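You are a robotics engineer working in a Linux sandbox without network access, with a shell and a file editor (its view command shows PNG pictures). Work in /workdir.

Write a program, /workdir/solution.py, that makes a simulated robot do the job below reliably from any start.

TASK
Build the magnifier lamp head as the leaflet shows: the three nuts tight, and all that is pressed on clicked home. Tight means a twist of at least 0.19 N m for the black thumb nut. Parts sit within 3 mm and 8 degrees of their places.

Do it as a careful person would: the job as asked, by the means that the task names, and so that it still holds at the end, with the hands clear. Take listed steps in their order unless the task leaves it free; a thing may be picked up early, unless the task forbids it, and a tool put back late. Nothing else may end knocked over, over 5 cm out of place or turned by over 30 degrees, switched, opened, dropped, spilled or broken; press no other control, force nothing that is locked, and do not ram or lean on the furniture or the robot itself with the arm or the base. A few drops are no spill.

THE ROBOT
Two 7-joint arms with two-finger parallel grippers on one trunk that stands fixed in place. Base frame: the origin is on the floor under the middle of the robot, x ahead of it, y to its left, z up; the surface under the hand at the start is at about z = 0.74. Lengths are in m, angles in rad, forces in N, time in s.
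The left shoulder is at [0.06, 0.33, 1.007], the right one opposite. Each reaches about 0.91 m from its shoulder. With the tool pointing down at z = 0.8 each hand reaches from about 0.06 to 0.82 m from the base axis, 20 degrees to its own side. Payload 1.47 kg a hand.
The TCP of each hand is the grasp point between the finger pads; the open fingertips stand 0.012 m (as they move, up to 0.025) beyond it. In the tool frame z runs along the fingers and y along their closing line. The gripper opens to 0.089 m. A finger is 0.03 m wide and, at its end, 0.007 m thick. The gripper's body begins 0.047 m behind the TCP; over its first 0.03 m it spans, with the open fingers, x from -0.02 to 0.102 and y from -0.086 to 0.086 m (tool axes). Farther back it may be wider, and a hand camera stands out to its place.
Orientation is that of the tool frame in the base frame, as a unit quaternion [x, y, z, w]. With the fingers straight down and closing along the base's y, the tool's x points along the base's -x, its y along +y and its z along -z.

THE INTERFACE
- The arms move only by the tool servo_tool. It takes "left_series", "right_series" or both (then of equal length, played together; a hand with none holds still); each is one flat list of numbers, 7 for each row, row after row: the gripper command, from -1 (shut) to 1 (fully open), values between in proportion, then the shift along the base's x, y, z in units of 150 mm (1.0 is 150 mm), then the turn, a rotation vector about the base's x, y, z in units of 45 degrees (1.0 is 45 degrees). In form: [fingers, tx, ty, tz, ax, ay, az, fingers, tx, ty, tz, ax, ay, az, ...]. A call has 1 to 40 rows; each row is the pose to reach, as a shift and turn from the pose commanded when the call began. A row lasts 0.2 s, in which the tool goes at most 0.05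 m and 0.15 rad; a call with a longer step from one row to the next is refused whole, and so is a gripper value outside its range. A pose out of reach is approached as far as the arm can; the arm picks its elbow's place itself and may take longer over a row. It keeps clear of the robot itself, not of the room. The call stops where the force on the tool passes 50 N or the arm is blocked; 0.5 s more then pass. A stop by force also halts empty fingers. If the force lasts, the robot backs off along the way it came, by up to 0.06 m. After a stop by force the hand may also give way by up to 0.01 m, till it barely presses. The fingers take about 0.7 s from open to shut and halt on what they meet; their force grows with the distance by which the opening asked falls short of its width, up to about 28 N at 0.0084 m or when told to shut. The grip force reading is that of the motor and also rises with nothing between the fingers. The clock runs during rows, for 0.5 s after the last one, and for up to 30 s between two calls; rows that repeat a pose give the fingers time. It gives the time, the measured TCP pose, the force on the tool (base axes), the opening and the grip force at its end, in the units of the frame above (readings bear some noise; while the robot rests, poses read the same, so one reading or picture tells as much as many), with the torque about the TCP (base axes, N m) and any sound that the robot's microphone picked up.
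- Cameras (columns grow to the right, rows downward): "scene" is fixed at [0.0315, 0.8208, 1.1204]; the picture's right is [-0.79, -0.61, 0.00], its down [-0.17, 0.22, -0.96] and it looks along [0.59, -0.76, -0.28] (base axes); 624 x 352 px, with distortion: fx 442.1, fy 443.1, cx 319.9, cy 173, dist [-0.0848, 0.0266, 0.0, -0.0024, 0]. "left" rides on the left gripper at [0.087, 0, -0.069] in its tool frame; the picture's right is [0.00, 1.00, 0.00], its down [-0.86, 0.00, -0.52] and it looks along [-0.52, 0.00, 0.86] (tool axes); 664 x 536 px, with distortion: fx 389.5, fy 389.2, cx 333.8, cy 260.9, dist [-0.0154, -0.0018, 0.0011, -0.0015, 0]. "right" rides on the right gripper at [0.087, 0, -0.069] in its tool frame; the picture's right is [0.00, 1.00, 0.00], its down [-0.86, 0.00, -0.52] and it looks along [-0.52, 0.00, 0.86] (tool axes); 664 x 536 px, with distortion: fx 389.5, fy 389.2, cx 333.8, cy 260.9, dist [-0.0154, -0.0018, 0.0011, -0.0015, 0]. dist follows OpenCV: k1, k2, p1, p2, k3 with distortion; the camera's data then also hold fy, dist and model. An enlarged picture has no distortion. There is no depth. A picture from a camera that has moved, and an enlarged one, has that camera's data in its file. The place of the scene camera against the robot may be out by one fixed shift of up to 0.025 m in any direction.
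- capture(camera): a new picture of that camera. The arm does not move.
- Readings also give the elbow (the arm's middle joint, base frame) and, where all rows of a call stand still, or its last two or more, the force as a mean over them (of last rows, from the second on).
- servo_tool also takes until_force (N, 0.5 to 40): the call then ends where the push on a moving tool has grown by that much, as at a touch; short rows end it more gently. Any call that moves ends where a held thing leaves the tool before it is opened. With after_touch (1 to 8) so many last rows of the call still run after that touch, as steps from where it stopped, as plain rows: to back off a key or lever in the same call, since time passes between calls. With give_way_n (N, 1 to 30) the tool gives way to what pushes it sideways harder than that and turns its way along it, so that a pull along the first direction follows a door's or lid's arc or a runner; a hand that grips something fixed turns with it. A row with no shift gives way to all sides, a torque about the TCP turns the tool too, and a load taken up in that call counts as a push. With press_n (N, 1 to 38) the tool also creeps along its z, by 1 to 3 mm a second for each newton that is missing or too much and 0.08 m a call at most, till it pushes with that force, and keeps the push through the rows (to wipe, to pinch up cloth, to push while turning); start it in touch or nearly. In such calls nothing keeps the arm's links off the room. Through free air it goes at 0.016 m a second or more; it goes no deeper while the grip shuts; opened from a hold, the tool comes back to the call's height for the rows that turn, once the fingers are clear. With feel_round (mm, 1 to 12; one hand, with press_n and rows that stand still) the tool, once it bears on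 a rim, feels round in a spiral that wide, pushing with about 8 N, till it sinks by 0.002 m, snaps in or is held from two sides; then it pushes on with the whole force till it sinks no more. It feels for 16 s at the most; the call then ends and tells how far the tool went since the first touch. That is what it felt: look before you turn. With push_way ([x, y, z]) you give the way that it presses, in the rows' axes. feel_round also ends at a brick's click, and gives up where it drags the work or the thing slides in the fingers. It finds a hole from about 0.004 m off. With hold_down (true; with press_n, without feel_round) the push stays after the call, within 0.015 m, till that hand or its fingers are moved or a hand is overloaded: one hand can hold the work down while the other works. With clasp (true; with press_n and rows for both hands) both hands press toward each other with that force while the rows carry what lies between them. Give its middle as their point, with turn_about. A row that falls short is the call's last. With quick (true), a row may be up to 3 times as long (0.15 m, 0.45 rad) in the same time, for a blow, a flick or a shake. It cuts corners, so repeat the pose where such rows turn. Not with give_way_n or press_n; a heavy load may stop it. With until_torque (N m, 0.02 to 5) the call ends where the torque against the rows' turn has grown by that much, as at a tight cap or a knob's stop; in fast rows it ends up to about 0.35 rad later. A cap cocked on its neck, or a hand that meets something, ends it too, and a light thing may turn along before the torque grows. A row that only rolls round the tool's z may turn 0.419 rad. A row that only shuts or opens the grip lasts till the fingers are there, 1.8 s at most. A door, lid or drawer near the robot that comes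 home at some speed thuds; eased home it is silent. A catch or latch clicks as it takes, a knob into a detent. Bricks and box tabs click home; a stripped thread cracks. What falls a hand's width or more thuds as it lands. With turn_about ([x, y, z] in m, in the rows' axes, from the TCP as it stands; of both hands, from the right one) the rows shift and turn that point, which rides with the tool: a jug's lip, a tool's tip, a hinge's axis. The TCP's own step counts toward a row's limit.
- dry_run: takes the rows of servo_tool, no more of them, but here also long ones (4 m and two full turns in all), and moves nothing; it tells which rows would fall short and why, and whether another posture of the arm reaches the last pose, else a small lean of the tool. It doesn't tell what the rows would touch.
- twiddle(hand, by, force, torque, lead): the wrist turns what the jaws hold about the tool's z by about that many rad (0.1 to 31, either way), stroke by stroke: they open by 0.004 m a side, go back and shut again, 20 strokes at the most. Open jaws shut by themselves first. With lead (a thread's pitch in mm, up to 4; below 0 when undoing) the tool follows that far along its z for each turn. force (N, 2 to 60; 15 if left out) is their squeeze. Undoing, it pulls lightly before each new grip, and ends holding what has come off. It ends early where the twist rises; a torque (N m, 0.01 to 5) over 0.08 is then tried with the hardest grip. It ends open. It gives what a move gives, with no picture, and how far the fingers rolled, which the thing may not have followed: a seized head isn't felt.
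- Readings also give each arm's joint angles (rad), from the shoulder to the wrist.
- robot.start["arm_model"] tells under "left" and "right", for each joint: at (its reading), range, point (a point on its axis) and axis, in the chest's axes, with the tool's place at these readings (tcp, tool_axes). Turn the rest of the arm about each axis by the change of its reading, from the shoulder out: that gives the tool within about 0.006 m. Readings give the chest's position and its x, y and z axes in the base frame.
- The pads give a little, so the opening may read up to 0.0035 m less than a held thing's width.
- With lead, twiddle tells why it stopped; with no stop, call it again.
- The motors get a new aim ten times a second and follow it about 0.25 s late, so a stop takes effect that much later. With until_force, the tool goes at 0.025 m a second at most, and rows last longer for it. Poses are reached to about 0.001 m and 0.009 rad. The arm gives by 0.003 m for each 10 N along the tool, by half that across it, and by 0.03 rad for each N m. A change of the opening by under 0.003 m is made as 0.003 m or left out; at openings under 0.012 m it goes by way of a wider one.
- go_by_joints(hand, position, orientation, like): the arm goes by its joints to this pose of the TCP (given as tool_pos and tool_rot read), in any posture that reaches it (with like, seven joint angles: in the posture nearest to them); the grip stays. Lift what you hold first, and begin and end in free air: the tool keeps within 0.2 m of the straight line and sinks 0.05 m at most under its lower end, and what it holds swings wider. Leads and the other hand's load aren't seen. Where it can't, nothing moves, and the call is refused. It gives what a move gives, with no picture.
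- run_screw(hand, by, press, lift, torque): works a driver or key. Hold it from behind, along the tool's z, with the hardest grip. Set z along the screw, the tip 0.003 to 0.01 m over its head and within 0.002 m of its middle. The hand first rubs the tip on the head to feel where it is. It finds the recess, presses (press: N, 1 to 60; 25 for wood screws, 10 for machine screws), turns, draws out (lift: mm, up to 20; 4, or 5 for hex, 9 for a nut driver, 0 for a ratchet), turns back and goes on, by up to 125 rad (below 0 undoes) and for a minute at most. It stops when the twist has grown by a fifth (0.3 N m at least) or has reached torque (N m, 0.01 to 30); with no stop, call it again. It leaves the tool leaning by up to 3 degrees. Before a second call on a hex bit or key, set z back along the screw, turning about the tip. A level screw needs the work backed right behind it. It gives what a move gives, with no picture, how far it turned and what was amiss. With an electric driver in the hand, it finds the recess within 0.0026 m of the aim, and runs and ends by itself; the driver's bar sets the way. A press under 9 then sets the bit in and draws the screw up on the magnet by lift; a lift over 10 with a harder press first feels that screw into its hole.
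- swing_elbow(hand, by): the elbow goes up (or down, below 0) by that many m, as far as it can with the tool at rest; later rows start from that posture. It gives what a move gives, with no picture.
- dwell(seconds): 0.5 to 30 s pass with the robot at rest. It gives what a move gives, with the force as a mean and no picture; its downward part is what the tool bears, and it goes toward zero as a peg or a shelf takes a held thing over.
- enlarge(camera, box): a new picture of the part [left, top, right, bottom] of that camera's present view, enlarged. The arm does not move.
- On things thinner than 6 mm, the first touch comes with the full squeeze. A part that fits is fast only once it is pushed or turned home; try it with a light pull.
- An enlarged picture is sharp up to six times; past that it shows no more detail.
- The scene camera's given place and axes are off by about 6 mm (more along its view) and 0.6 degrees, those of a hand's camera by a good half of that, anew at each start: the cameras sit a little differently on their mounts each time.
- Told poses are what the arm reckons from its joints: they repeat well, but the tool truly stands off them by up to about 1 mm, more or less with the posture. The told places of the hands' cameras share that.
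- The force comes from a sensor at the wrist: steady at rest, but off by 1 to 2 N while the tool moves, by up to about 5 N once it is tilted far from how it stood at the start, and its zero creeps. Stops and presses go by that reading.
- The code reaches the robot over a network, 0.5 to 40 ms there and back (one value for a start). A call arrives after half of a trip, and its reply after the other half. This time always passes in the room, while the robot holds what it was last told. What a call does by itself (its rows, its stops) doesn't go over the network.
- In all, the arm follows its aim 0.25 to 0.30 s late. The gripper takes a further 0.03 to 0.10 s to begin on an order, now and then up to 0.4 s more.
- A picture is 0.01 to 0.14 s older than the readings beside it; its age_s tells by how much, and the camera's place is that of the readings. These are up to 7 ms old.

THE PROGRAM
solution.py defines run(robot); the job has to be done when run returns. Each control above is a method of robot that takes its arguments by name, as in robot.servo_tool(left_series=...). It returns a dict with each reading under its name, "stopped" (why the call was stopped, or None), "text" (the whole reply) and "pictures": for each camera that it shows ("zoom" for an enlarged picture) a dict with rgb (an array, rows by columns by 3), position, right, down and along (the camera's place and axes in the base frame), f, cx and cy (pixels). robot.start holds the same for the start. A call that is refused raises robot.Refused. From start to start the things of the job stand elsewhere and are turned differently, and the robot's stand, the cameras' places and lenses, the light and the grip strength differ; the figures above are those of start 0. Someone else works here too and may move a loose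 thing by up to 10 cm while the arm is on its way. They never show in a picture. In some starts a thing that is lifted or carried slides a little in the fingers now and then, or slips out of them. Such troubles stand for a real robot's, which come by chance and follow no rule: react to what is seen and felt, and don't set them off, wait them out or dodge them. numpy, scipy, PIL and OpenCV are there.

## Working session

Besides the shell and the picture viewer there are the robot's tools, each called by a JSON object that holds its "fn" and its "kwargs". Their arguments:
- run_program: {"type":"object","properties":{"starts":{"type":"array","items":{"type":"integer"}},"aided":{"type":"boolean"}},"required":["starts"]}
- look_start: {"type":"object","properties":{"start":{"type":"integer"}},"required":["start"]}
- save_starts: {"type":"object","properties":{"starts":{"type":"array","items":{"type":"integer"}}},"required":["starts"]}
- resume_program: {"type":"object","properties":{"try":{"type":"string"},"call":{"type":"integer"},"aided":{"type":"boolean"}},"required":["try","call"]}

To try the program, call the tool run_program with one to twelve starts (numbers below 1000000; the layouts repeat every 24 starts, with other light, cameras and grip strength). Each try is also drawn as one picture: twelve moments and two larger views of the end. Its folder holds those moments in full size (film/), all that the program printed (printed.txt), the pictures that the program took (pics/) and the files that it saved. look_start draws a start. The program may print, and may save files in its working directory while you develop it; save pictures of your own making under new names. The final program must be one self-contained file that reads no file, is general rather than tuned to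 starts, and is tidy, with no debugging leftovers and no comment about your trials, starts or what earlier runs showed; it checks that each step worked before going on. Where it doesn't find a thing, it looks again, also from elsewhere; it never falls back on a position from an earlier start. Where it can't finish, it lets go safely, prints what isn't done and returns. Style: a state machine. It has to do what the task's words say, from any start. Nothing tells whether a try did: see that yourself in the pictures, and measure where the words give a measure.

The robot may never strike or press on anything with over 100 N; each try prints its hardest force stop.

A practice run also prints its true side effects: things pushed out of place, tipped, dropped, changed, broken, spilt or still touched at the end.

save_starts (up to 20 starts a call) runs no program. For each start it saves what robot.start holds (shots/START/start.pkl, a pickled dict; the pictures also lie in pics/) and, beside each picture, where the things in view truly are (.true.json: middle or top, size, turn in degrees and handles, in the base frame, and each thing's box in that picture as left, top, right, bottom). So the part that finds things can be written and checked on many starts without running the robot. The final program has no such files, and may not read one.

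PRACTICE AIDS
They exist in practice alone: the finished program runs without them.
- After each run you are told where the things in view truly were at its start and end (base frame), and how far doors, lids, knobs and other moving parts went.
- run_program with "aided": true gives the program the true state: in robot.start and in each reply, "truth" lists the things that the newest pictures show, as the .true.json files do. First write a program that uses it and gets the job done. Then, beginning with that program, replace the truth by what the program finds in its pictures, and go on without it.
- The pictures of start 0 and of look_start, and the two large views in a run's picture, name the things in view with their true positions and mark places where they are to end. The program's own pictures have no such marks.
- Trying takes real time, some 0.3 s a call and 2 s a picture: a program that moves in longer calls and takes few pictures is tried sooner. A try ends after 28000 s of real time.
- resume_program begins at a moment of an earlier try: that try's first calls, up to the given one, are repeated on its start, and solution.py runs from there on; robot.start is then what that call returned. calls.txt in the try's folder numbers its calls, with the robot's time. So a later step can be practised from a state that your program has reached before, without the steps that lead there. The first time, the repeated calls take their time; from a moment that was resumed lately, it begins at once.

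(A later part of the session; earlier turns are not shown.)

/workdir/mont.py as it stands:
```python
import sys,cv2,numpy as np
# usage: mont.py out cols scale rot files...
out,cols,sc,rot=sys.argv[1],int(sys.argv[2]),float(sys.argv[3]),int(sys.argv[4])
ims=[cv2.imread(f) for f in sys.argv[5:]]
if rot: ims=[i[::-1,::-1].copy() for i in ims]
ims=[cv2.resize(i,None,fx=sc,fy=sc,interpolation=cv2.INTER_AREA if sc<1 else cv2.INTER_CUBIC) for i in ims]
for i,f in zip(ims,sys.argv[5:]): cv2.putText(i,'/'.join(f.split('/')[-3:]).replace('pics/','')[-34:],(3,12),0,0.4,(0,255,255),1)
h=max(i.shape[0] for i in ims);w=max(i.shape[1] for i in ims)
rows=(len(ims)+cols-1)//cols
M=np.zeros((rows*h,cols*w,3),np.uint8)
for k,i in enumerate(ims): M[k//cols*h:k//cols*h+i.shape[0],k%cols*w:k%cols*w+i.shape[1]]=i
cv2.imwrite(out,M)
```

```bash
cd /workdir && cat dev/t6.py dev/t1.py dev/layouts.py && python3 dev/layouts.py && ls runs
```

```text
exec(open('/workdir/dev/data.py').read())
C=pickle.load(open('cal.pkl','rb'))
K={'black thumb nut':(NUT,Paint(),[0]),'yellow bulb unit':(BULB,Paint(49,11,0.35),[0]),'purple bulb unit':(BULB,Paint(265,22,0.2),[0]),'lamp driver':(DRIVER,Paint(123,27,0.22),np.arange(12)*15*DEG),
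'red plug-in fuse':(FUSE,Paint(0,10,0.35),np.arange(12)*15*DEG),'dimmer knob':(KNOB,Paint(22,7,0.6),[0])}
out=[];ims=[]
for run in RUNS:
    D=load(run)
    for t in D['truth']:
        if t['name'] not in K or (len(sys.argv)>1 and not any(a in t['name'] for a in sys.argv[1:])): continue
        ls=[l for l in D['log'] if l['label']==(t['name'],tuple(t['centre']))]
        if not ls: continue
        side=ls[0]['side']; c=Pose(*C[run,side][:2])
        ov=mk([l for l in D['log'] if l['side']==side][0]); g=MAT_RGB/np.median(ov.rgb[ov.painted(MAT_BLUE)>0],axis=0); g/=g.mean()
        vs=[View(l['pic'],Pose(l['p'],l['R']),l['gap'],c,g) for l in ls]
        sh,paint,spins=K[t['name']]; t0=time.time()
        cs=candidates(vs,sh,paint,np.array(t['centre'])+[0.003,-0.003,0.002],spins)
        if not cs: print(run,t['name'],'NONE'); continue
        fs=[fit(vs,sh,p,(.005,.005,.005,.3,.3,.3),(2,1.5,1,.7,.7)) for p in cs]
        o=np.argsort([-f.merit for f in fs]); b=fs[o[0]]; alt=[fs[i] for i in o if fs[i].pose.R[:,2]@b.pose.R[:,2]<0.8][0]
        mid=b.pose@(UP*sh.hull[:,2].max()/2); e=(mid-t['centre'])*1e3
        out.append((run,t['name'],b.pose.p,b.pose.R,side,g,tuple(t['centre'])))
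        bad=abs(b.pose.tilt/DEG-t['tilt'])>4 or b.merit-alt.merit<12 or abs(e).max()>1.8 or b.share<0.75
        if bad or t['tilt']>5: print('!' if bad else ' ',run[4:],t['name'][:9],e,'tilt',round(b.pose.tilt/DEG),t['tilt'],'top az',round(azimuth(b.pose.R[:,2])/DEG),t['yaw'],'rank',o[0],'share %.2f'%b.share,b.merit,alt.merit,round(time.time()-t0,1))
        if bad: ims+=[cv2.resize(draw(v,sh,b.pose,window=.7e-3)[68:468,132:532],(300,300),interpolation=cv2.INTER_AREA) for v in vs]
if len(sys.argv)==1: pickle.dump(out,open('small.pkl','wb'))
if ims: cv2.imwrite('/tmp/a.png',grid(ims[:30],6))
exec(open('/workdir/dev/data.py').read())
C={}
for run in RUNS:
    D=load(run); H=htrue(D)
    for side in('left','right'):
        t=time.time()
        vs=[mk(l) for l in D['log'] if l['side']==side and l['label']=='housing']
        c,h=calibrate(vs,H,[]); C[run,side]=(c.p,c.R,h.p,h.R)
        c2,h2=calibrate(vs[:4],H,[])
        print(run,side,c.p*1e3,turn_vector(c.R)/DEG,(h.p-H.p)[:2]*1e3,round(h.yaw/DEG,2),'| 4 views',(c2.p-c.p)*1e3,(turn_vector(c2.R)-turn_vector(c.R))/DEG,round(time.time()-t,1))
        vs=[mk(l,c) for l in D['log'] if l['side']==side and l['label']=='housing']
        fs=[fit([v],HOUSING,h,(0.01,0.01,1e-3,1e-3,1e-3,0.2),(1.5,1,.8,.8)) for v in vs]
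        print('   ',np.array([f.share for f in fs]),np.abs([(f.pose.p-h.p)*1e3 for f in fs]).max(0))
pickle.dump(C,open('cal.pkl','wb'))
cv2.imwrite('/tmp/a.png',grid([draw(v,HOUSING,f.pose,sc=1.4) for v,f in list(zip(vs,fs))[3:7]],2))
import json,glob,pickle,numpy as np
ab={'cushion ring':'CU','magnifier lens':'LE','clamp ring':'CL','black thumb nut':'N','yellow bulb unit':'Y','purple bulb unit':'P','lamp driver':'DR','red plug-in fuse':'FU','neck hood':'HO','dimmer knob':'KN','diffuser ring':'DI'}
def things(s):
    T={}
    for f in glob.glob(f'/workdir/shots/{s}/pics/*.true.json'):
        for t in json.load(open(f))['things']: T[(t['name'],tuple(t['centre']))]=t
    return sorted(T.values(),key=lambda t:list(ab).index(t['name']) if t['name'] in ab else 99)
if __name__=='__main__':
  for s in range(20):
    print(s,' '.join(f"{ab.get(t['name'],t['name'])}({t['centre'][0]*1000:.0f},{t['centre'][1]*1000:.0f},{t['centre'][2]*1000-700:.0f}"+(f" T{t['tilt']}" if t['tilt']>2 else '')+(f" y{t['yaw']:.0f}" if t['tilt']>2 or t['name'] in('neck hood','clamp ring') else '')+")" for t in things(s)))
0 CU(712,-314,54) LE(526,-309,57) CL(741,-133,56 y-90) N(473,191,52 T90 y92) N(467,-19,47) N(567,-191,57) Y(539,197,59) Y(626,469,49) Y(502,287,59) P(489,345,59) P(509,425,59) P(552,475,49) DR(612,-116,60) FU(669,-230,55 T90 y-161) HO(769,137,68 y-90) KN(769,-21,58)
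1 CU(789,-276,54) LE(636,-300,57) CL(741,-133,56 y-90) N(541,-93,57) N(476,37,49 T23 y29) N(630,-188,57) Y(564,212,59) Y(488,293,59) Y(522,344,59) P(565,258,59) P(496,422,59) P(472,343,49) DR(630,-93,60) FU(548,-252,55 T90 y-62) HO(769,137,68 y-90) KN(769,-21,58)
2 CU(746,-273,54) LE(601,-279,57) CL(741,-133,56 y-90) N(471,-248,52 T90 y-90) N(531,-143,57) N(502,-185,57) Y(567,191,59) Y(495,474,49) Y(468,436,49 T90 y89) P(466,89,49) P(537,467,49) P(521,388,59) DR(828,-268,56 T22 y121) FU(498,-301,55 T90 y154) HO(769,137,68 y-90) KN(769,-21,58)
3 CU(785,-181,54) LE(621,-173,57) CL(741,-33,56 y-90) N(503,25,57) N(531,-43,57) N(504,-104,57) Y(648,307,59) Y(505,402,59) Y(466,391,49) P(496,519,59) P(539,473,59) P(490,582,49 T90 y8) DR(594,21,60) FU(606,-68,59) HO(769,237,68 y-90) KN(645,-34,58)
4 CU(740,-235,54) LE(621,-223,57) CL(741,-83,56 y-90) N(561,-40,57) N(569,-305,49 T20 y17) N(606,-126,57) Y(539,247,59) Y(647,504,59) Y(488,237,59) P(473,334,49) P(496,463,59) P(489,375,59) DR(466,-96,50) FU(537,-99,55 T90 y-1) HO(769,187,68 y-90) KN(474,99,52 T34 y-12)
5 CU(779,-214,54) LE(574,-128,57) CL(721,-26,56 y-84) N(514,15,57) N(531,-43,57) N(497,-144,57) Y(562,286,59) Y(561,476,59) Y(617,573,49) P(537,427,59) P(510,473,59) DR(622,2,60) FU(686,-137,55 T90 y-82) HO(769,237,68 y-90) KN(769,79,58) DI(696,419,59)
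6 CU(746,-323,54) LE(621,-323,57) CL(741,-183,56 y-90) N(475,-174,49 T25 y50) N(603,-193,57) N(541,-355,57) Y(539,147,59) Y(467,398,49) Y(498,250,59) P(473,-125,49 T90 y92) P(466,353,49 T90 y-88) P(558,398,59) DR(469,104,50) FU(569,-251,55 T90 y119) HO(769,87,68 y-90) KN(769,-71,58)
7 CU(746,-223,54) LE(621,-223,57) CL(676,-82,56 y105) N(576,-33,57) N(489,-85,57) N(531,-202,57) Y(648,239,59) Y(459,80,49 T90 y85) Y(506,410,59) P(560,337,59) P(557,525,49) P(465,305,49 T90 y100) DR(774,-305,57 T21 y118) FU(572,-150,55 T90 y106) HO(769,187,68 y-90) KN(798,-33,58)
8 CU(746,-273,54) LE(497,-283,57) CL(741,-133,56 y-90) N(473,20,47) N(626,-322,57) N(644,-157,57) Y(539,197,59) Y(539,362,59) Y(468,326,49 T90 y91) P(476,283,49) P(628,477,49) P(499,377,59) DR(566,-136,60) FU(641,-235,55 T90 y-127) HO(769,137,68 y-90) KN(769,-21,58)
9 CU(783,-354,54) LE(671,-323,57) CL(810,-182,56 y93) N(640,-403,49 T22 y-18) N(551,-155,57) N(589,-307,57) Y(653,138,59) Y(514,302,49 T90 y-92) Y(575,217,59) P(552,337,59) P(520,41,49) P(538,419,49) DR(696,-150,60) FU(719,-207,55 T90 y122) HO(819,87,68 y-90) KN(819,-71,58)
10 CU(760,-275,54) LE(563,-289,57) CL(741,-133,56 y-90) N(632,-97,57) N(476,-78,49 T21 y-2) N(644,-245,57) Y(539,197,59) Y(499,311,59) Y(668,467,49 T90 y1) P(511,247,59) P(502,404,59) P(499,210,59) DR(460,-136,53 T90 y111) FU(626,-150,55 T90 y171) HO(769,137,68 y-90) KN(769,-21,58)
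11 CU(545,-349,54) LE(730,-312,57) CL(791,-183,56 y-90) N(597,197,57) N(522,52,47) N(563,-254,57) Y(681,159,59) Y(576,417,49) Y(542,302,59) P(517,420,49) P(518,135,49) P(664,209,59) DR(519,-147,55 T33 y-56) FU(686,-237,55 T90 y-142) HO(819,87,68 y-90) KN(701,-182,58)
12 CU(646,-373,54) LE(525,-404,57) CL(641,-233,56 y-90) N(370,-193,52 T90 y-102) N(632,-459,47) N(439,-340,57) Y(439,97,59) Y(455,271,59) Y(431,366,49) P(379,363,49) P(400,317,59) P(367,223,49) DR(374,-263,57 T21 y134) FU(449,-384,55 T90 y20) HO(669,37,68 y-90) KN(669,-121,58)
13 CU(745,-403,54) LE(621,-373,57) CL(741,-233,56 y-90) N(535,-434,57) N(575,-200,57) N(649,-248,57) Y(652,118,59) Y(520,373,49) Y(492,93,59) P(505,287,59) P(494,241,59) P(714,133,59) DR(468,-322,55 T21 y165) FU(519,-277,55 T90 y-28) HO(769,37,68 y-90) KN(638,-199,58)
14 CU(791,-268,54) LE(527,-292,57) CL(741,-133,56 y-90) N(478,-175,52 T57 y106) N(469,-107,47) N(625,-192,57) Y(577,184,59) Y(467,96,49) Y(530,477,49 T90 y178) P(549,282,59) P(469,208,49 T90 y-88) P(491,404,59) DR(667,-339,60) FU(711,-227,55 T90 y26) HO(769,137,68 y-90) KN(769,-21,58)
15 CU(646,-373,54) LE(491,-411,57) CL(625,-244,56 y89) N(375,-50,49 T24 y86) N(431,-243,57) N(566,-381,57) Y(539,127,59) Y(368,59,49) Y(574,141,59) P(398,249,59) P(377,187,49) P(399,137,59) DR(459,-194,60) FU(404,-304,55 T90 y-145) HO(669,37,68 y-90) KN(669,-121,58)
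16 CU(546,-373,54) LE(421,-373,57) CL(531,-241,56 y-102) N(276,-262,49 T23 y-65) N(376,-198,57) N(342,-273,57) Y(356,91,59) Y(270,323,49) Y(331,217,59) P(277,101,49) P(270,299,49 T90 y-89) P(364,263,59) DR(269,-105,55 T21 y-7) FU(312,-359,55 T90 y-161) HO(569,37,68 y-90) KN(631,-312,48)
17 CU(646,-373,54) LE(457,-384,57) CL(665,-229,56 y-169) N(729,-361,47) N(395,-233,57) N(468,-305,57) Y(549,86,59) Y(416,289,59) Y(497,350,59) P(434,175,59) P(402,250,59) P(414,94,59) DR(662,-458,55 T27 y173) FU(542,-319,55 T90 y-106) HO(669,37,68 y-90) KN(669,-121,58)
18 CU(800,-276,54) LE(518,-291,57) CL(741,-133,56 y-90) N(629,-135,57) N(473,-107,47) N(656,-216,57) Y(539,197,59) Y(474,183,49) Y(461,249,49 T90 y89) P(488,318,59) P(493,416,59) P(548,481,49 T90 y-4) DR(586,-79,60) FU(645,-274,55 T90 y68) HO(769,137,68 y-90) KN(469,69,48)
19 CU(621,-400,54) LE(418,-387,57) CL(641,-233,56 y-90) N(553,-234,57) N(372,-195,47) N(403,-294,57) Y(439,97,59) Y(413,292,59) Y(530,377,49 T90 y-1) P(390,355,59) P(371,279,49) P(372,169,49 T90 y-89) DR(356,-98,50) FU(694,-329,55 T90 y-137) HO(669,37,68 y-90) KN(669,-121,58)
002_start0
003_start0
004_start0
006_start0
007_start0
008_start0
009_start0
010_start0
011_start0
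012_start0
013_start2
014_start10
014_start11
014_start14
014_start16
014_start17
014_start4
014_start6
```

View /workdir/start0/pics/000_scene.png

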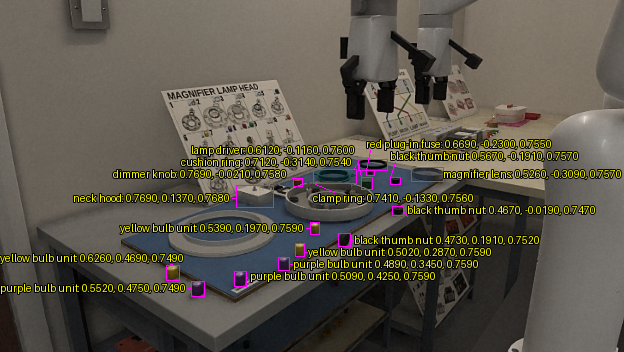

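```bash
cd /workdir && for d in runs/00[2-9]* runs/01[0-2]*; do echo $d $(ls $d/pics | grep -c png) $(ls $d | tr '\n' ' '); done; cat runs/002_start0/calls.txt | head -30; ls /tmp/*.png; cat lib1.py
```

```text
runs/002_start0 10 calls.txt film film.png pics printed.txt solution.py
runs/003_start0 13 calls.txt film film.png pics printed.txt solution.py
runs/004_start0 14 calls.txt film film.png pics printed.txt solution.py
runs/006_start0 9 calls.txt film film.png pics printed.txt solution.py
runs/007_start0 28 calls.txt film film.png pics printed.txt solution.py
runs/008_start0 24 calls.txt film film.png pics printed.txt solution.py
runs/009_start0 17 calls.txt film film.png pics printed.txt solution.py
runs/010_start0 13 calls.txt film film.png pics printed.txt solution.py
runs/011_start0 3 calls.txt film film.png pics printed.txt solution.py
runs/012_start0 12 calls.txt film film.png pics printed.txt solution.py
1 0.0 s enlarge
2 0.0 s enlarge
3 0.1 s enlarge
4 0.1 s enlarge
5 0.1 s enlarge
6 0.1 s enlarge
7 0.1 s enlarge
/tmp/a.png
/tmp/b.png
/tmp/c.png
/tmp/p_bulb.png
/tmp/p_clamp.png
/tmp/p_cushion.png
/tmp/p_driver.png
/tmp/p_fuse.png
/tmp/p_hood.png
/tmp/p_knob.png
/tmp/p_lens.png
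/tmp/p_nut.png
import numpy as np, cv2
from scipy.spatial.transform import Rotation as Rot
np.set_printoptions(precision=4,suppress=True,linewidth=170)
DOWN=Rot.from_quat([0,1,0,0])
def ori(yaw=0,pitch=0):
    return Rot.from_euler('z',yaw,degrees=True)*Rot.from_euler('y',-pitch,degrees=True)*DOWN
def tipz(gap): return 0.012+np.sqrt(0.055**2-(gap/2-0.00895)**2)-0.04204
CAM=np.array([0.087,0,-0.069]); ALONG=np.array([-0.517,0,0.856])
class Hd:
    def __init__(s,robot,S,h):
        s.r=robot; s.S=S; s.h=h; s.g=1; s.yaw=0
    def upd(s,r): s.S.update(r); s.text=r['text']; return r
    @property
    def pos(s): return np.array(s.S[s.h+'_tool_pos'])
    @property
    def rot(s): return Rot.from_quat(s.S[s.h+'_tool_rot'])
    @property
    def F(s): return np.array(s.S[s.h+'_contact_force'])
    @property
    def gap(s): return s.S[s.h+'_finger_gap']
    def extra(s): return ' | '.join(l for l in s.text.split('\n') if not l.startswith(('left_','right_','chest','time_s','left joints','right joints')))
    def say(s,t): print(t,'pos',s.pos,'F',s.F,'T',s.S[s.h+'_torque'],'gap',s.gap,'gf',s.S[s.h+'_grasp_force'],'t',s.S['time_s'],s.extra())
    def rel(s,d,rv=(0,0,0),step=0.04,astep=0.14,hold=0,**kw):
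        d=np.array(d,float);rv=np.array(rv,float)
        n=int(max(1,np.ceil(np.linalg.norm(d)/step),np.ceil(np.linalg.norm(rv)/astep)))
        rows=[]
        for i in list(range(1,n+1))+[n]*hold: rows+=[s.g]+list(d*i/n/0.15)+list(rv*i/n/(np.pi/4))
        return s.upd(s.r.servo_tool(**{s.h+'_series':[float(x) for x in rows]},**kw))
    def move(s,p,R=None,**kw):
        return s.rel(np.array(p)-s.pos,np.zeros(3) if R is None else (R*s.rot.inv()).as_rotvec(),**kw)
    def settle(s,p,R,tol=0.0004):
        for i in range(5):
            s.move(p,R)
            if np.linalg.norm((s.pos-p)[:2])<tol: break
    def grip(s,gap,hold=0):
        s.g=float(np.clip(gap/0.0444-1,-1,1)); return s.rel([0,0,0],hold=hold)
    def travel(s,p,R,z=0.86):
        if s.pos[2]<z-0.005: s.move([*s.pos[:2],z])
        s.move([p[0],p[1],max(z,p[2])],R)
        if p[2]<z: s.move(p,R)
    def zoom(s,P,rad):
        R=s.rot; d=R.inv().apply(np.array(P)-s.pos)-CAM; z=d@ALONG
        u=np.array([333.8+389.5*d[1]/z,260.9+389.5*(d@[-0.856,0,-0.517])/z]); r=389.5*rad/z; w=r*664/536
        box=[max(0,u[0]-w),max(0,u[1]-r),min(664,u[0]+w),min(536,u[1]+r)]
        r=s.r.enlarge(camera=s.h,box=[int(round(x)) for x in box]); s.S['truth']=r.get('truth'); return r
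    def truth(s,name):
        r=s.r.capture(camera='scene')
        print('   TRUTH',[(t['name'][:9],t['centre'],t['yaw'],t['tilt']) for t in r['truth'] if name in t['name']])
def hands(robot):
    S=dict(robot.start); return Hd(robot,S,'left'),Hd(robot,S,'right')
```

```bash
cd /workdir && ls runs/002_start0/pics runs/003_start0/pics runs/004_start0/pics | grep png | tr '\n' ' '; python3 mont.py /tmp/a.png 3 1.0 0 runs/002_start0/pics/00[1-6]*zoom*.png
```

```text
000_left.png 000_right.png 000_scene.png 001_zoom.png 002_zoom.png 003_zoom.png 004_zoom.png 005_zoom.png 006_zoom.png 007_zoom.png 000_left.png 000_right.png 000_scene.png 003_left.png 004_zoom.png 005_zoom.png 006_zoom.png 007_zoom.png 008_zoom.png 009_zoom.png 010_zoom.png 011_zoom.png 012_zoom.png 000_left.png 000_right.png 000_scene.png 003_left.png 006_left.png 007_zoom.png 008_zoom.png 009_zoom.png 010_zoom.png 011_zoom.png 012_zoom.png 013_zoom.png 014_zoom.png 015_zoom.png 
```

View /tmp/a.png

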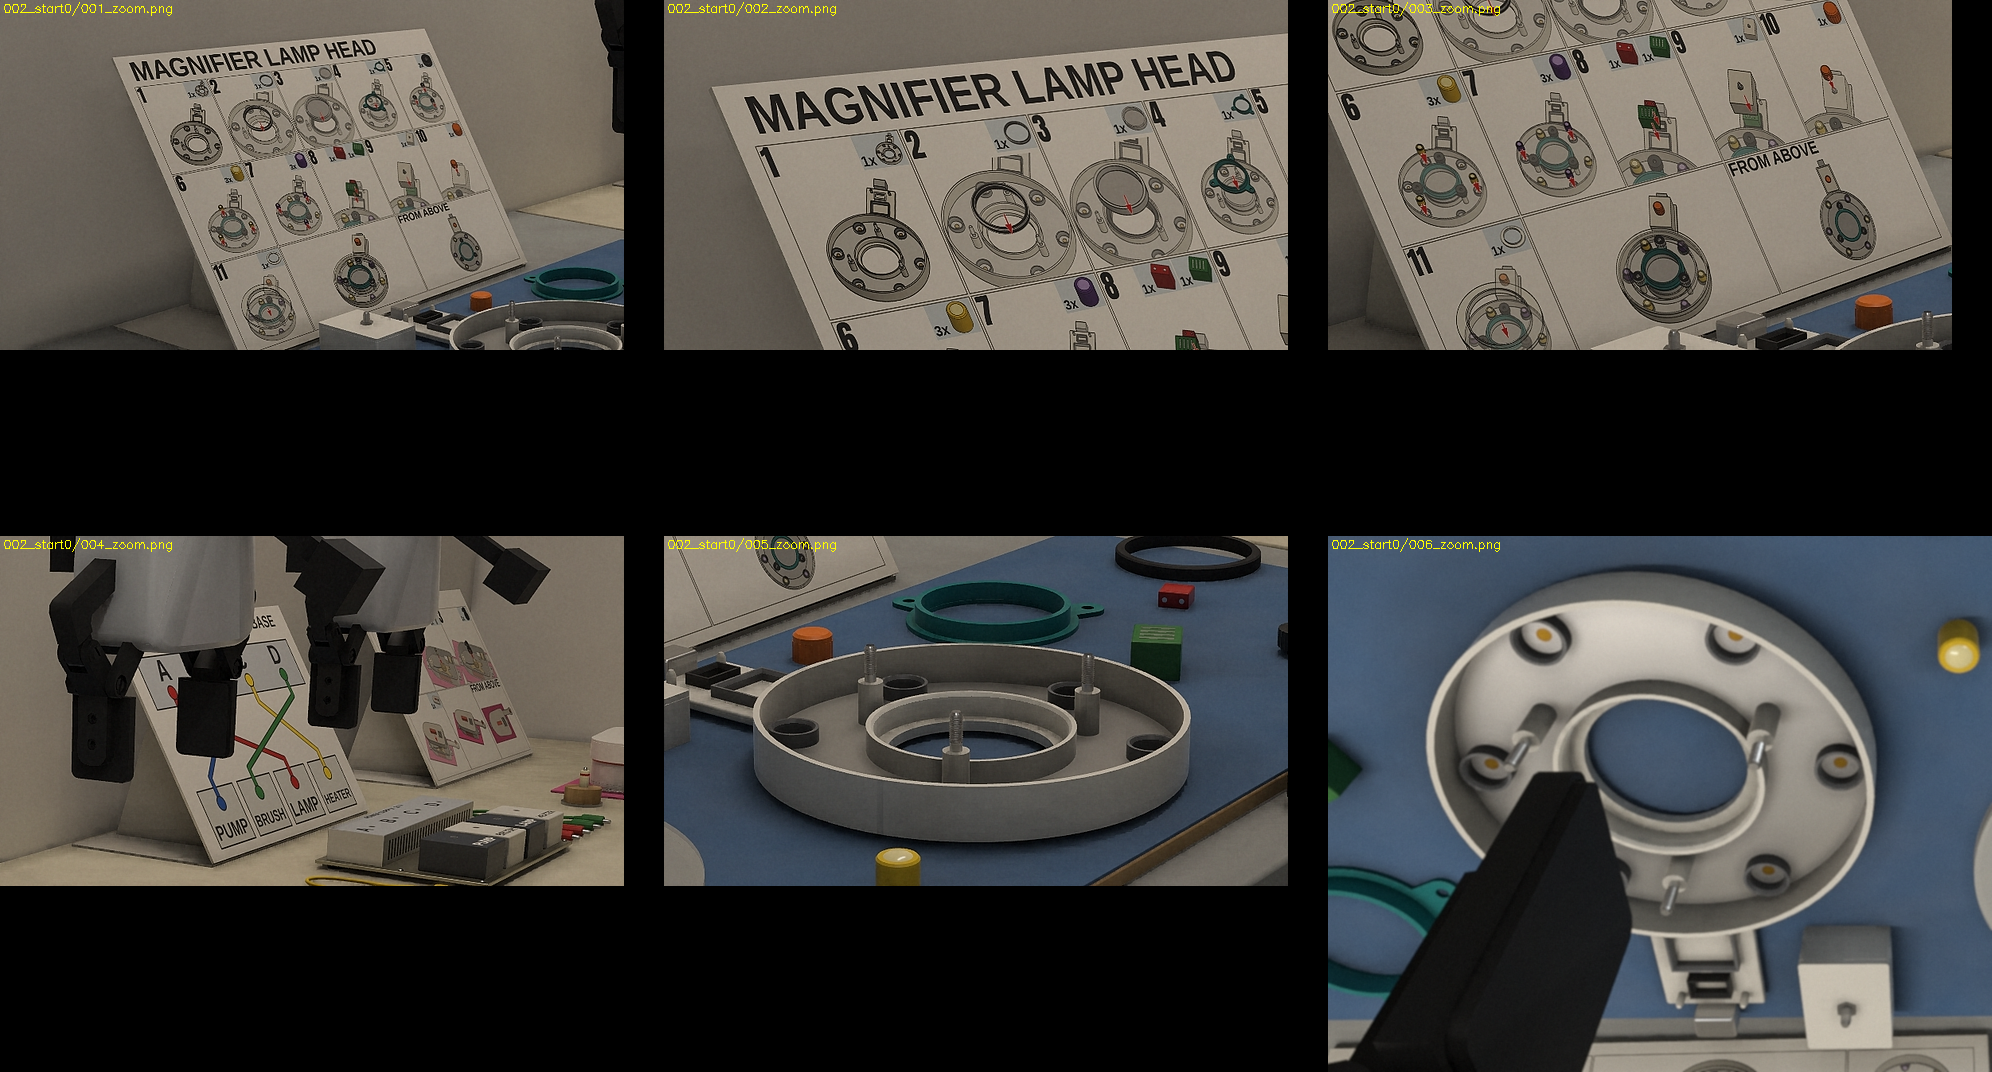

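```bash
cd /workdir && python3 mont.py /tmp/a.png 3 0.8 1 runs/003_start0/pics/0{07,08,09,10,11,12}*zoom*.png; python3 mont.py /tmp/b.png 3 0.8 1 runs/004_start0/pics/0{07,08,09,10,11,12}*zoom*.png
```

```text
(no output)
```

View /tmp/a.png

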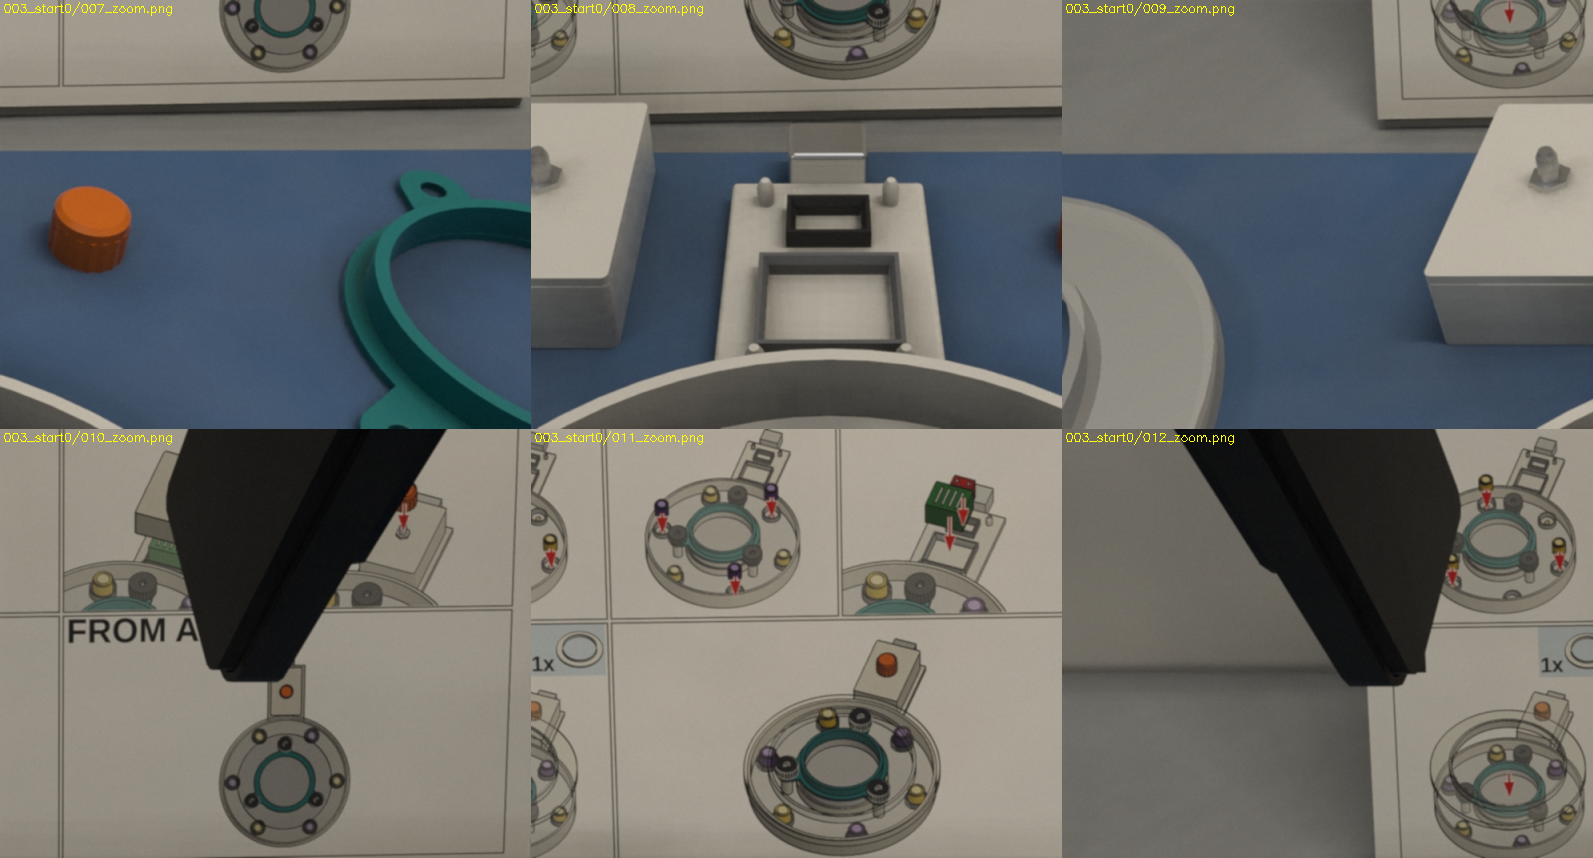

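View /tmp/b.png

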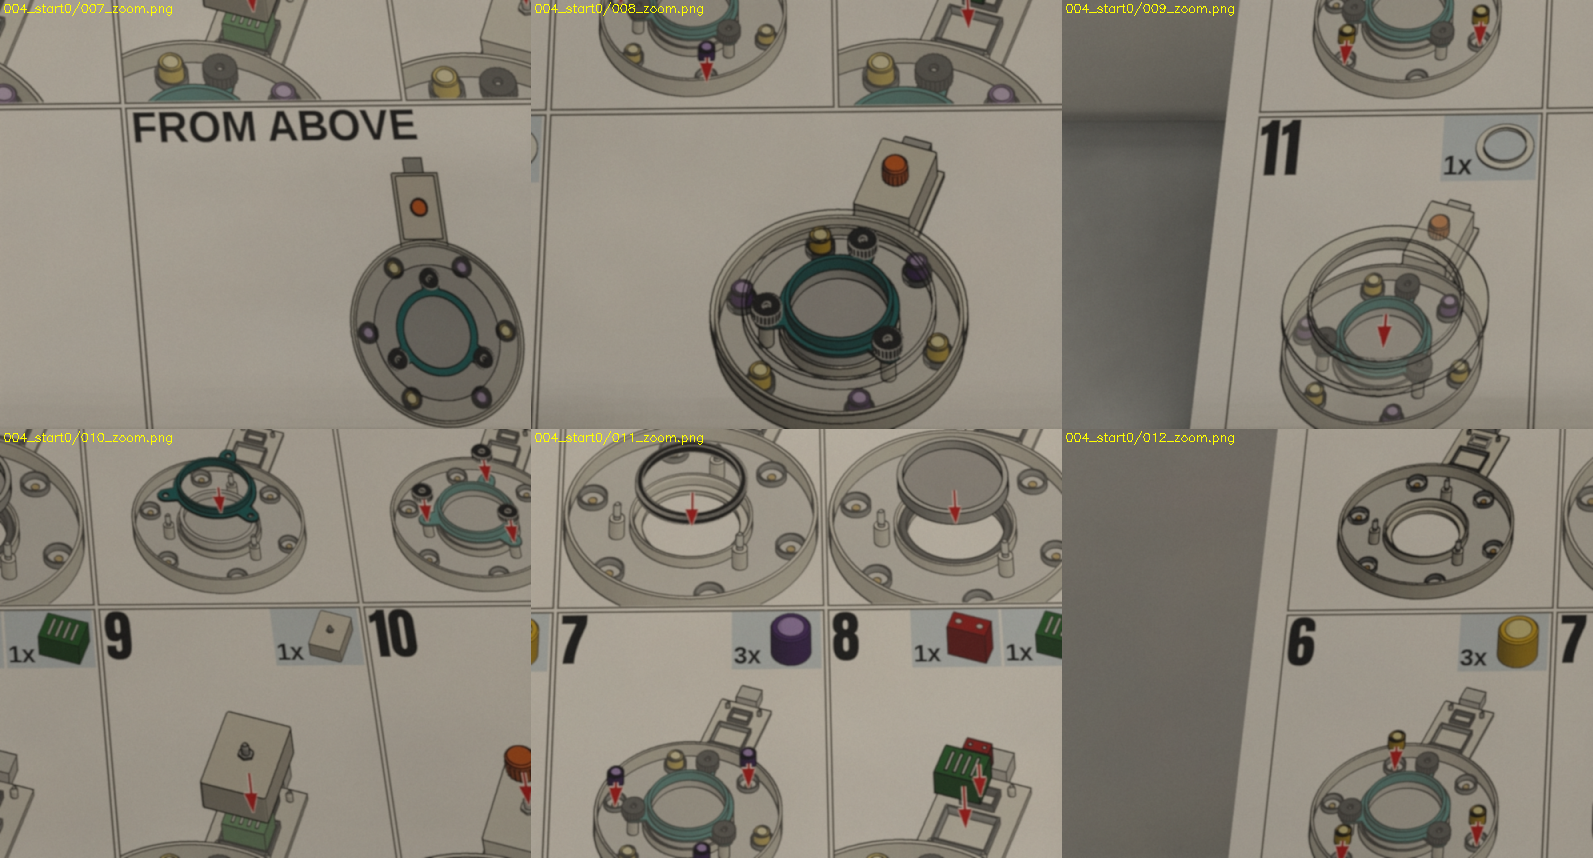

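```bash
cd /workdir && for r in 010 012; do echo == $r; sed -n '/^def run/,$p' runs/${r}_start0/solution.py | cut -c1-220 | head -70; done; grep -v TRUTH runs/010_start0/printed.txt | cut -c1-200 | tail -32
```

```text
== 010
def run(robot):
    L,a=hands(robot)
    a.g=-0.5
    R=ori(-90); p=np.array([0.7305-0.0402,-0.133,0.755+0.0247]); pick(a,p,R,0.022)
    q=H+U(180)*0.0395; q[2]=p[2]+0.05
    a.travel(q,R); a.settle(q,R); a.truth('clamp')
    a.rel([0,0,-0.03],step=0.002,until_force=3); a.say('touch')
    a.rel([0,0,0],hold=2,press_n=8,feel_round=4); a.say('feel'); a.truth('clamp')
    a.rel([0,0,0.0015]);a.grip(0.02);  a.rel([0,0,0.06]); a.truth('clamp'); a.zoom(H+[0,0,0.03],0.07)
    R=ori(-30); p=np.array([0.567,-0.191,0.7565+0.025]); pick(a,p,R,0.04)
    q=H+U(240)*0.0595; q[2]=p[2]+0.046+0.004; q[0]+=0.001
    a.travel(q,R); a.settle(q,R)
    a.rel([0,0,-0.012],step=0.001,until_force=3); a.say('touch')
    a.rel([0,0,0],hold=2,press_n=6,feel_round=3); a.say('feel'); a.truth('nut')
    for k in range(4):
        r=a.upd(robot.twiddle(hand='right',by=25,lead=1.0,torque=0.26)); a.say('twiddle'); a.truth('nut')
        if 'rolled' in r['text'] and ('stop' in a.extra().replace('stops so','') or 'twist' in r['text']): break
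    print({k:v for k,v in r.items() if k not in('text','truth') and not k.startswith(('left_','right_','chest'))})
    a.zoom(q-[0,0,0.035],0.03)
    a.rel([0,0,0.06]); a.move([0.45,-0.3,0.95],ori(-30))
    a=L
    R=ori(60+0); p=np.array([0.539,0.197,0.7595+0.025]); pick(a,p,ori(90),0.034); a.say('bulb')
    q=H+U(90)*0.0827; q[2]=p[2]+0.0145+0.004
    a.travel(q,ori(90)); a.settle(q,ori(90)); a.truth('yellow'); a.zoom(q-[0,0,0.03],0.03)
    a.rel([0,0,-0.012],step=0.001,until_force=3); a.say('touch')
    for f in (8,14,20,26,32):
        a.rel([0,0,0],hold=5,press_n=f); a.say(f'press{f}')
        if 'click' in a.text: break
    a.truth('yellow'); a.rel([0,0,0.005]); a.say('unload'); a.grip(0.03); a.rel([0,0,0.03]); a.zoom(q-[0,0,0.04],0.03)
== 012
def run(robot):
    a,r=hands(robot)
    r.move([0.45,-0.3,0.95],ori(-30))
    R=ori(90); p=np.array([0.539,0.197-0.0055,0.7595+0.025]); pick(a,p,R,0.034)
    q=H+U(90)*(0.0827-0.0055); q[2]=p[2]+0.0145+0.004
    put(a,q,R,'yellow',(14,20,26,32),q-[0,0,0.03],0.024)
    R=ori(0,20); tip=R.apply([0,0,tipz(0.049)])
    a.travel([0.6,0.2,0.9],ori(10,20))
    # driver by the right hand
    R=ori(29,25); tip=R.apply([0,0,tipz(0.032)]); p=np.array([0.612,-0.116,0.764])-tip-U(29)*0.006; pick(r,p,R,0.05)
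    R=ori(0,25); q=H+[0.131-0.006,0,0.014+0.0133+0.004]-R.apply([0,0,tipz(0.032)]); a.move([0.45,0.35,0.95],ori(30))
    put(r,q,R,'driver',(14,20,26,32),H+[0.131,0,0.02],0.04)
    r.travel([0.45,-0.3,0.95],ori(-30))
    R=ori(0,20); p=np.array([0.769-0.005,0.137,0.766])-R.apply([0,0,tipz(0.049)]); pick(a,p,R,0.07,0.04)
    q=p+[0.6061+0.1427-0.769,0.057-0.137,0.008+0.026]
    put(a,q,R,'hood',(14,20,26,32),H+[0.14,0,0.04],0.06)
    a.zoom(H+[0.14,0,0.03],0.06)
    a.travel([0.55,0.3,0.9],ori(30))
    R=ori(0,30); p=np.array([0.769-0.008,-0.021,0.763])-R.apply([0,0,tipz(0.021)]); pick(r,p,R,0.04)
    q=p+[0.6061+0.1427-0.769,0.057+0.021,0.008+0.037+0.004]
    put(r,q,R,'knob',(14,20,26,32),H+[0.1427,0,0.05],0.03)
    r.travel([0.45,-0.3,0.95],ori(-30))
    R=ori(90); p=np.r_[np.array([0.6804-0.0728,0.312]),0.7605+0.0247]; pick(a,p,R,0.024); a.zoom([0.68,0.312,0.80],0.12); say(a,'diff','diff')
    q=H+U(180)*0.0728; q[2]=p[2]+0.028+0.006
    put(a,q,R,'diff',(14,20,26,32),H+[0,0,0.04],0.018)
    a.zoom(H+[0,0,0.03],0.12)
    # drag test
    a.grip(0); a.travel(H+[-0.018,0,0.0244+0.004],ori(90)); say(a,'in hole','yellow')
    for k in range(5):
        a.rel([-0.005,0,0],hold=2,step=0.0025); say(a,'drag','yellow')
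    a.rel([0.01,0,0]); a.rel([0,0,0.1]); a.zoom(H,0.12); say(a,'end','')
touch pos [0.5667 0.057  0.8267] F [-0.1  0.1  0.5] T [-0.08, -0.01, 0.01] gap 0.0056 gf 26.6 t 83.4 stopped in row 4 (right hand): the force on the tool changed by as much as was asked; the commanded
feel pos [0.5643 0.0578 0.8115] F [-0.1 -0.1  1.6] T [-0.03, -0.01, 0.0] gap 0.0056 gf 26.6 t 88.8 the right tool went since the first touch: [-0.003, 0.0004, -0.015] | stopped in row 3 (right hand): 
touch pos [0.5768 0.0052 0.8265] F [0.1 0.2 0.4] T [-0.04, 0.03, 0.01] gap 0.024 gf 28.3 t 111.8 stopped in row 8 (right hand): the force on the tool changed by as much as was asked; the commanded pos
feel pos [0.5761 0.0047 0.8222] F [-0.6  0.   0.8] T [0.01, -0.01, 0.03] gap 0.024 gf 27.5 t 118.4 the right tool went since the first touch: [-0.0004, -0.0002, -0.0002] | stopped in row 3 (right hand
twiddle pos [0.5757 0.0051 0.8196] F [-0.3  0.3  0.9] T [-0.03, -0.05, 0.0] gap 0.036 gf 0.4 t 181.7 fingers rolled: 20.944 | strokes: 7
twiddle pos [0.5758 0.0047 0.8203] F [-0.1  0.2  0.3] T [-0.05, -0.02, 0.0] gap 0.0367 gf 0.0 t 243.0 fingers rolled: 9.599 | strokes: 8
twiddle pos [0.5757 0.0046 0.8222] F [-0.4  0.2  0.6] T [-0.05, -0.04, 0.0] gap 0.0 gf 22.8 t 315.8 fingers rolled: 10.751 | strokes: 7 | stopped: the grip shut on nothing
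{'stopped': 'the grip shut on nothing', 'time_s': 315.8, 'fingers rolled': 10.751, 'strokes': 7, 'pictures': {}}
bulb pos [0.5389 0.1968 0.8249] F [ 0.5 -0.1  0.1] T [0.02, 0.08, -0.01] gap 0.018 gf 28.0 t 333.8 
touch pos [0.6057 0.1398 0.8031] F [ 0.6 -0.2  1.1] T [0.04, 0.06, -0.01] gap 0.018 gf 27.9 t 338.7 stopped in row 3 (left hand): the force on the tool changed by as much as was asked; the commanded p
press8 pos [0.6057 0.1397 0.8029] F [-3.1  0.8  8. ] T [0.16, 0.14, 0.03] gap 0.018 gf 27.9 t 340.4 
press14 pos [0.6058 0.1397 0.8028] F [-5.9  1.7 13.4] T [0.26, 0.22, 0.03] gap 0.018 gf 28.0 t 342.2 
press20 pos [0.6059 0.1396 0.8027] F [-9.3  2.5 20. ] T [0.38, 0.31, 0.05] gap 0.018 gf 27.8 t 344.0 
press26 pos [0.6061 0.1395 0.8026] F [-12.1   3.4  25.2] T [0.46, 0.39, 0.06] gap 0.018 gf 28.2 t 345.7 
press32 pos [0.6065 0.1394 0.8026] F [-15.5   4.3  31.7] T [0.58, 0.45, 0.07] gap 0.018 gf 27.5 t 347.5 
unload pos [0.6065 0.1393 0.8028] F [-12.2   3.3  25.4] T [0.48, 0.38, 0.08] gap 0.018 gf 28.1 t 348.2 
```

```bash
cd /workdir && cut -c1-230 runs/012_start0/printed.txt | tail -45; python3 mont.py /tmp/a.png 4 0.7 1 runs/012_start0/pics/*zoom*.png
```

```text
left [0.6034 0.136  0.8272] [ 0.2 -0.2  0. ] 0.0236 [([0.605, 0.141, 0.767], -89.0, 0)] 
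above [0.7206 0.057  0.8032] [-0.3  0.4 -0.5] 0.0319 [([0.737, 0.057, 0.777], 90.0, 0)] 
touch [0.7202 0.058  0.7976] [-1.3  1.7 -0.6] 0.0319 [([0.736, 0.058, 0.772], 90.0, 0)] st 5 (right hand): the force on the tool changed by as muc
feel [0.7153 0.0536 0.795 ] [5.5 2.9 7.2] 0.0319 [([0.732, 0.053, 0.77], 88.0, 2)] the right tool went since the first touch: [-0.0047, -0.0044, -0.0002]
p14 [0.7155 0.0535 0.7948] [ 1.7  0.9 13.4] 0.0319 [([0.732, 0.053, 0.77], 88.0, 1)] 
p20 [0.7154 0.0535 0.7948] [-2.6 -1.9 20.5] 0.0319 [([0.732, 0.053, 0.77], 88.0, 1)] 
p26 [0.7154 0.0535 0.7947] [-5.9 -4.1 25.4] 0.0319 [([0.732, 0.053, 0.769], 88.0, 1)] 
p32 [0.7155 0.0536 0.7947] [-9.7 -6.7 31.4] 0.0319 [([0.732, 0.053, 0.769], 88.0, 1)] 
unl [0.7155 0.0537 0.7948] [ 1.7  1.  13.4] 0.0319 [([0.732, 0.053, 0.77], 88.0, 1)] 
left [0.7094 0.0526 0.8188] [-0.3  0.2  0.2] 0.04 [([0.733, 0.053, 0.77], 88.0, 0)] 
above [0.7358 0.0573 0.8208] [-0.2 -0.2  0.4] 0.0 [([0.745, 0.145, 0.768], -88.0, 0)] stops so far: 1, the hardest at 50 N
touch [0.7366 0.0567 0.8084] [-0.2 -0.5  1.1] 0.0 [([0.745, 0.145, 0.768], -88.0, 0)] stops so far: 1, the hardest at 50 N | st 10 (left hand): 
feel [0.7375 0.0568 0.8082] [1.1 2.5 8.4] 0.0 [([0.745, 0.145, 0.768], -88.0, 0)] the left tool went since the first touch: [0.0008, 0.0, 0.0] | stops s
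p14 [0.7376 0.0567 0.8081] [-0.5  3.3 13.7] 0.0 [([0.745, 0.145, 0.768], -88.0, 0)] stops so far: 1, the hardest at 50 N
p20 [0.7384 0.0565 0.8076] [-4.3  5.1 19.8] 0.0 [([0.745, 0.145, 0.768], -88.0, 0)] stops so far: 1, the hardest at 50 N
p26 [0.7381 0.0568 0.8069] [-8.6  7.  25.8] 0.0 [([0.745, 0.145, 0.768], -88.0, 0)] heard: snap | stops so far: 1, the hardest at 50 N
p32 [0.7382 0.0568 0.8068] [-12.7   8.7  32.2] 0.0 [([0.745, 0.145, 0.768], -88.0, 0)] stops so far: 1, the hardest at 50 N
unl [0.738  0.0567 0.8071] [-0.8  3.6 13. ] 0.0 [([0.745, 0.145, 0.768], -88.0, 0)] stops so far: 1, the hardest at 50 N
left [0.7341 0.0555 0.834 ] [ 0.2 -0.3  0.6] 0.0595 [([0.745, 0.145, 0.768], -88.0, 0)] stops so far: 1, the hardest at 50 N
above [0.7281 0.0566 0.8338] [-0.4  0.4 -0.2] 0.0 [([0.77, -0.021, 0.758], -90.0, 0)] stops so far: 1, the hardest at 50 N
touch [0.728  0.0567 0.8086] [-0.7  0.2  0. ] 0.0 [([0.77, -0.021, 0.758], -90.0, 0)] stops so far: 1, the hardest at 50 N
feel [0.7289 0.0566 0.8075] [-3.6  3.   7.7] 0.0 [([0.77, -0.021, 0.758], -90.0, 0)] the right tool went since the first touch: [0.0007, -0.0003, 0.0] | st
p14 [0.7289 0.0566 0.8074] [-8.1  0.3 14.2] 0.0 [([0.77, -0.021, 0.758], -90.0, 0)] stops so far: 1, the hardest at 50 N
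p20 [0.7289 0.0566 0.8074] [-11.5  -2.3  20. ] 0.0 [([0.77, -0.021, 0.758], -90.0, 0)] stops so far: 1, the hardest at 50 N
p26 [0.7289 0.0566 0.8074] [-15.   -4.5  25.5] 0.0 [([0.77, -0.021, 0.758], -90.0, 0)] stops so far: 1, the hardest at 50 N
p32 [0.729  0.0567 0.8073] [-19.6  -7.3  32.8] 0.0 [([0.77, -0.021, 0.758], -90.0, 0)] stops so far: 1, the hardest at 50 N
unl [0.7293 0.0568 0.8074] [-7.9  0.3 14.2] 0.0 [([0.77, -0.021, 0.758], -90.0, 0)] stops so far: 1, the hardest at 50 N
left [0.73   0.0523 0.8342] [-0.4  0.4 -0.4] 0.03 [([0.77, -0.021, 0.758], -90.0, 0)] stops so far: 1, the hardest at 50 N
diff [0.6076 0.3119 0.8263] [ 0.3 -0.1 -0.2] 0.004 [] stops so far: 1, the hardest at 50 N
above [0.5334 0.0573 0.8191] [ 0.4 -0.2 -0.3] 0.004 [] stops so far: 1, the hardest at 50 N
touch [0.5339 0.0564 0.8135] [ 0.7 -0.2  0.5] 0.004 [] stops so far: 1, the hardest at 50 N | st 6 (left hand): t
feel [0.536  0.056  0.8104] [-2.5  1.5  8.9] 0.004 [] the left tool went since the first touch: [0.0016, -0.0001, -0.0027] |
p14 [0.5363 0.0555 0.8099] [-3.9  1.7 12.8] 0.0043 [] stops so far: 1, the hardest at 50 N
p20 [0.5377 0.0541 0.8062] [-3.3  1.2 16. ] 0.0053 [] stops so far: 1, the hardest at 50 N
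p26 [0.5406 0.0546 0.8034] [-3.3  3.6 25.7] 0.0056 [] stops so far: 1, the hardest at 50 N
p32 [0.5406 0.0546 0.8033] [-6.2  5.1 31.2] 0.0056 [] stops so far: 1, the hardest at 50 N
unl [0.5407 0.0547 0.8039] [ 7.3 -1.9  5.2] 0.0056 [] stops so far: 1, the hardest at 50 N
left [0.5359 0.0555 0.84  ] [ 0.2 -0.2  0.3] 0.018 [] stops so far: 1, the hardest at 50 N
in hole [0.5888 0.0571 0.7783] [ 0.3 -0.4  0.4] 0.0 [([0.604, 0.138, 0.767], -91.0, 0)] stops so far: 1, the hardest at 50 N
drag [0.5832 0.0566 0.7788] [ 0.1 -0.1  0.3] 0.0 [([0.604, 0.138, 0.767], -91.0, 0)] stops so far: 1, the hardest at 50 N
drag [0.5787 0.057  0.7785] [ 0.3 -0.4  0.4] 0.0 [([0.604, 0.138, 0.767], -91.0, 0)] stops so far: 1, the hardest at 50 N
drag [0.5731 0.0566 0.7786] [ 1.  -0.6  0.5] 0.0 [([0.604, 0.138, 0.767], -91.0, 0)] stops so far: 1, the hardest at 50 N
drag [0.5704 0.0574 0.7796] [ 5.9 -0.9 -0.3] 0.0 [([0.602, 0.139, 0.767], -91.0, 0)] stops so far: 1, the hardest at 50 N
drag [0.5672 0.0573 0.7823] [ 6.1 -0.7  3.8] 0.0 [([0.601, 0.139, 0.767], -91.0, 0)] stops so far: 1, the hardest at 50 N
end [0.5727 0.0568 0.8784] [ 0.3 -0.3  0.9] 0.0 [([0.601, 0.139, 0.767], -91.0, 0)] stops so far: 1, the hardest at 50 N
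```

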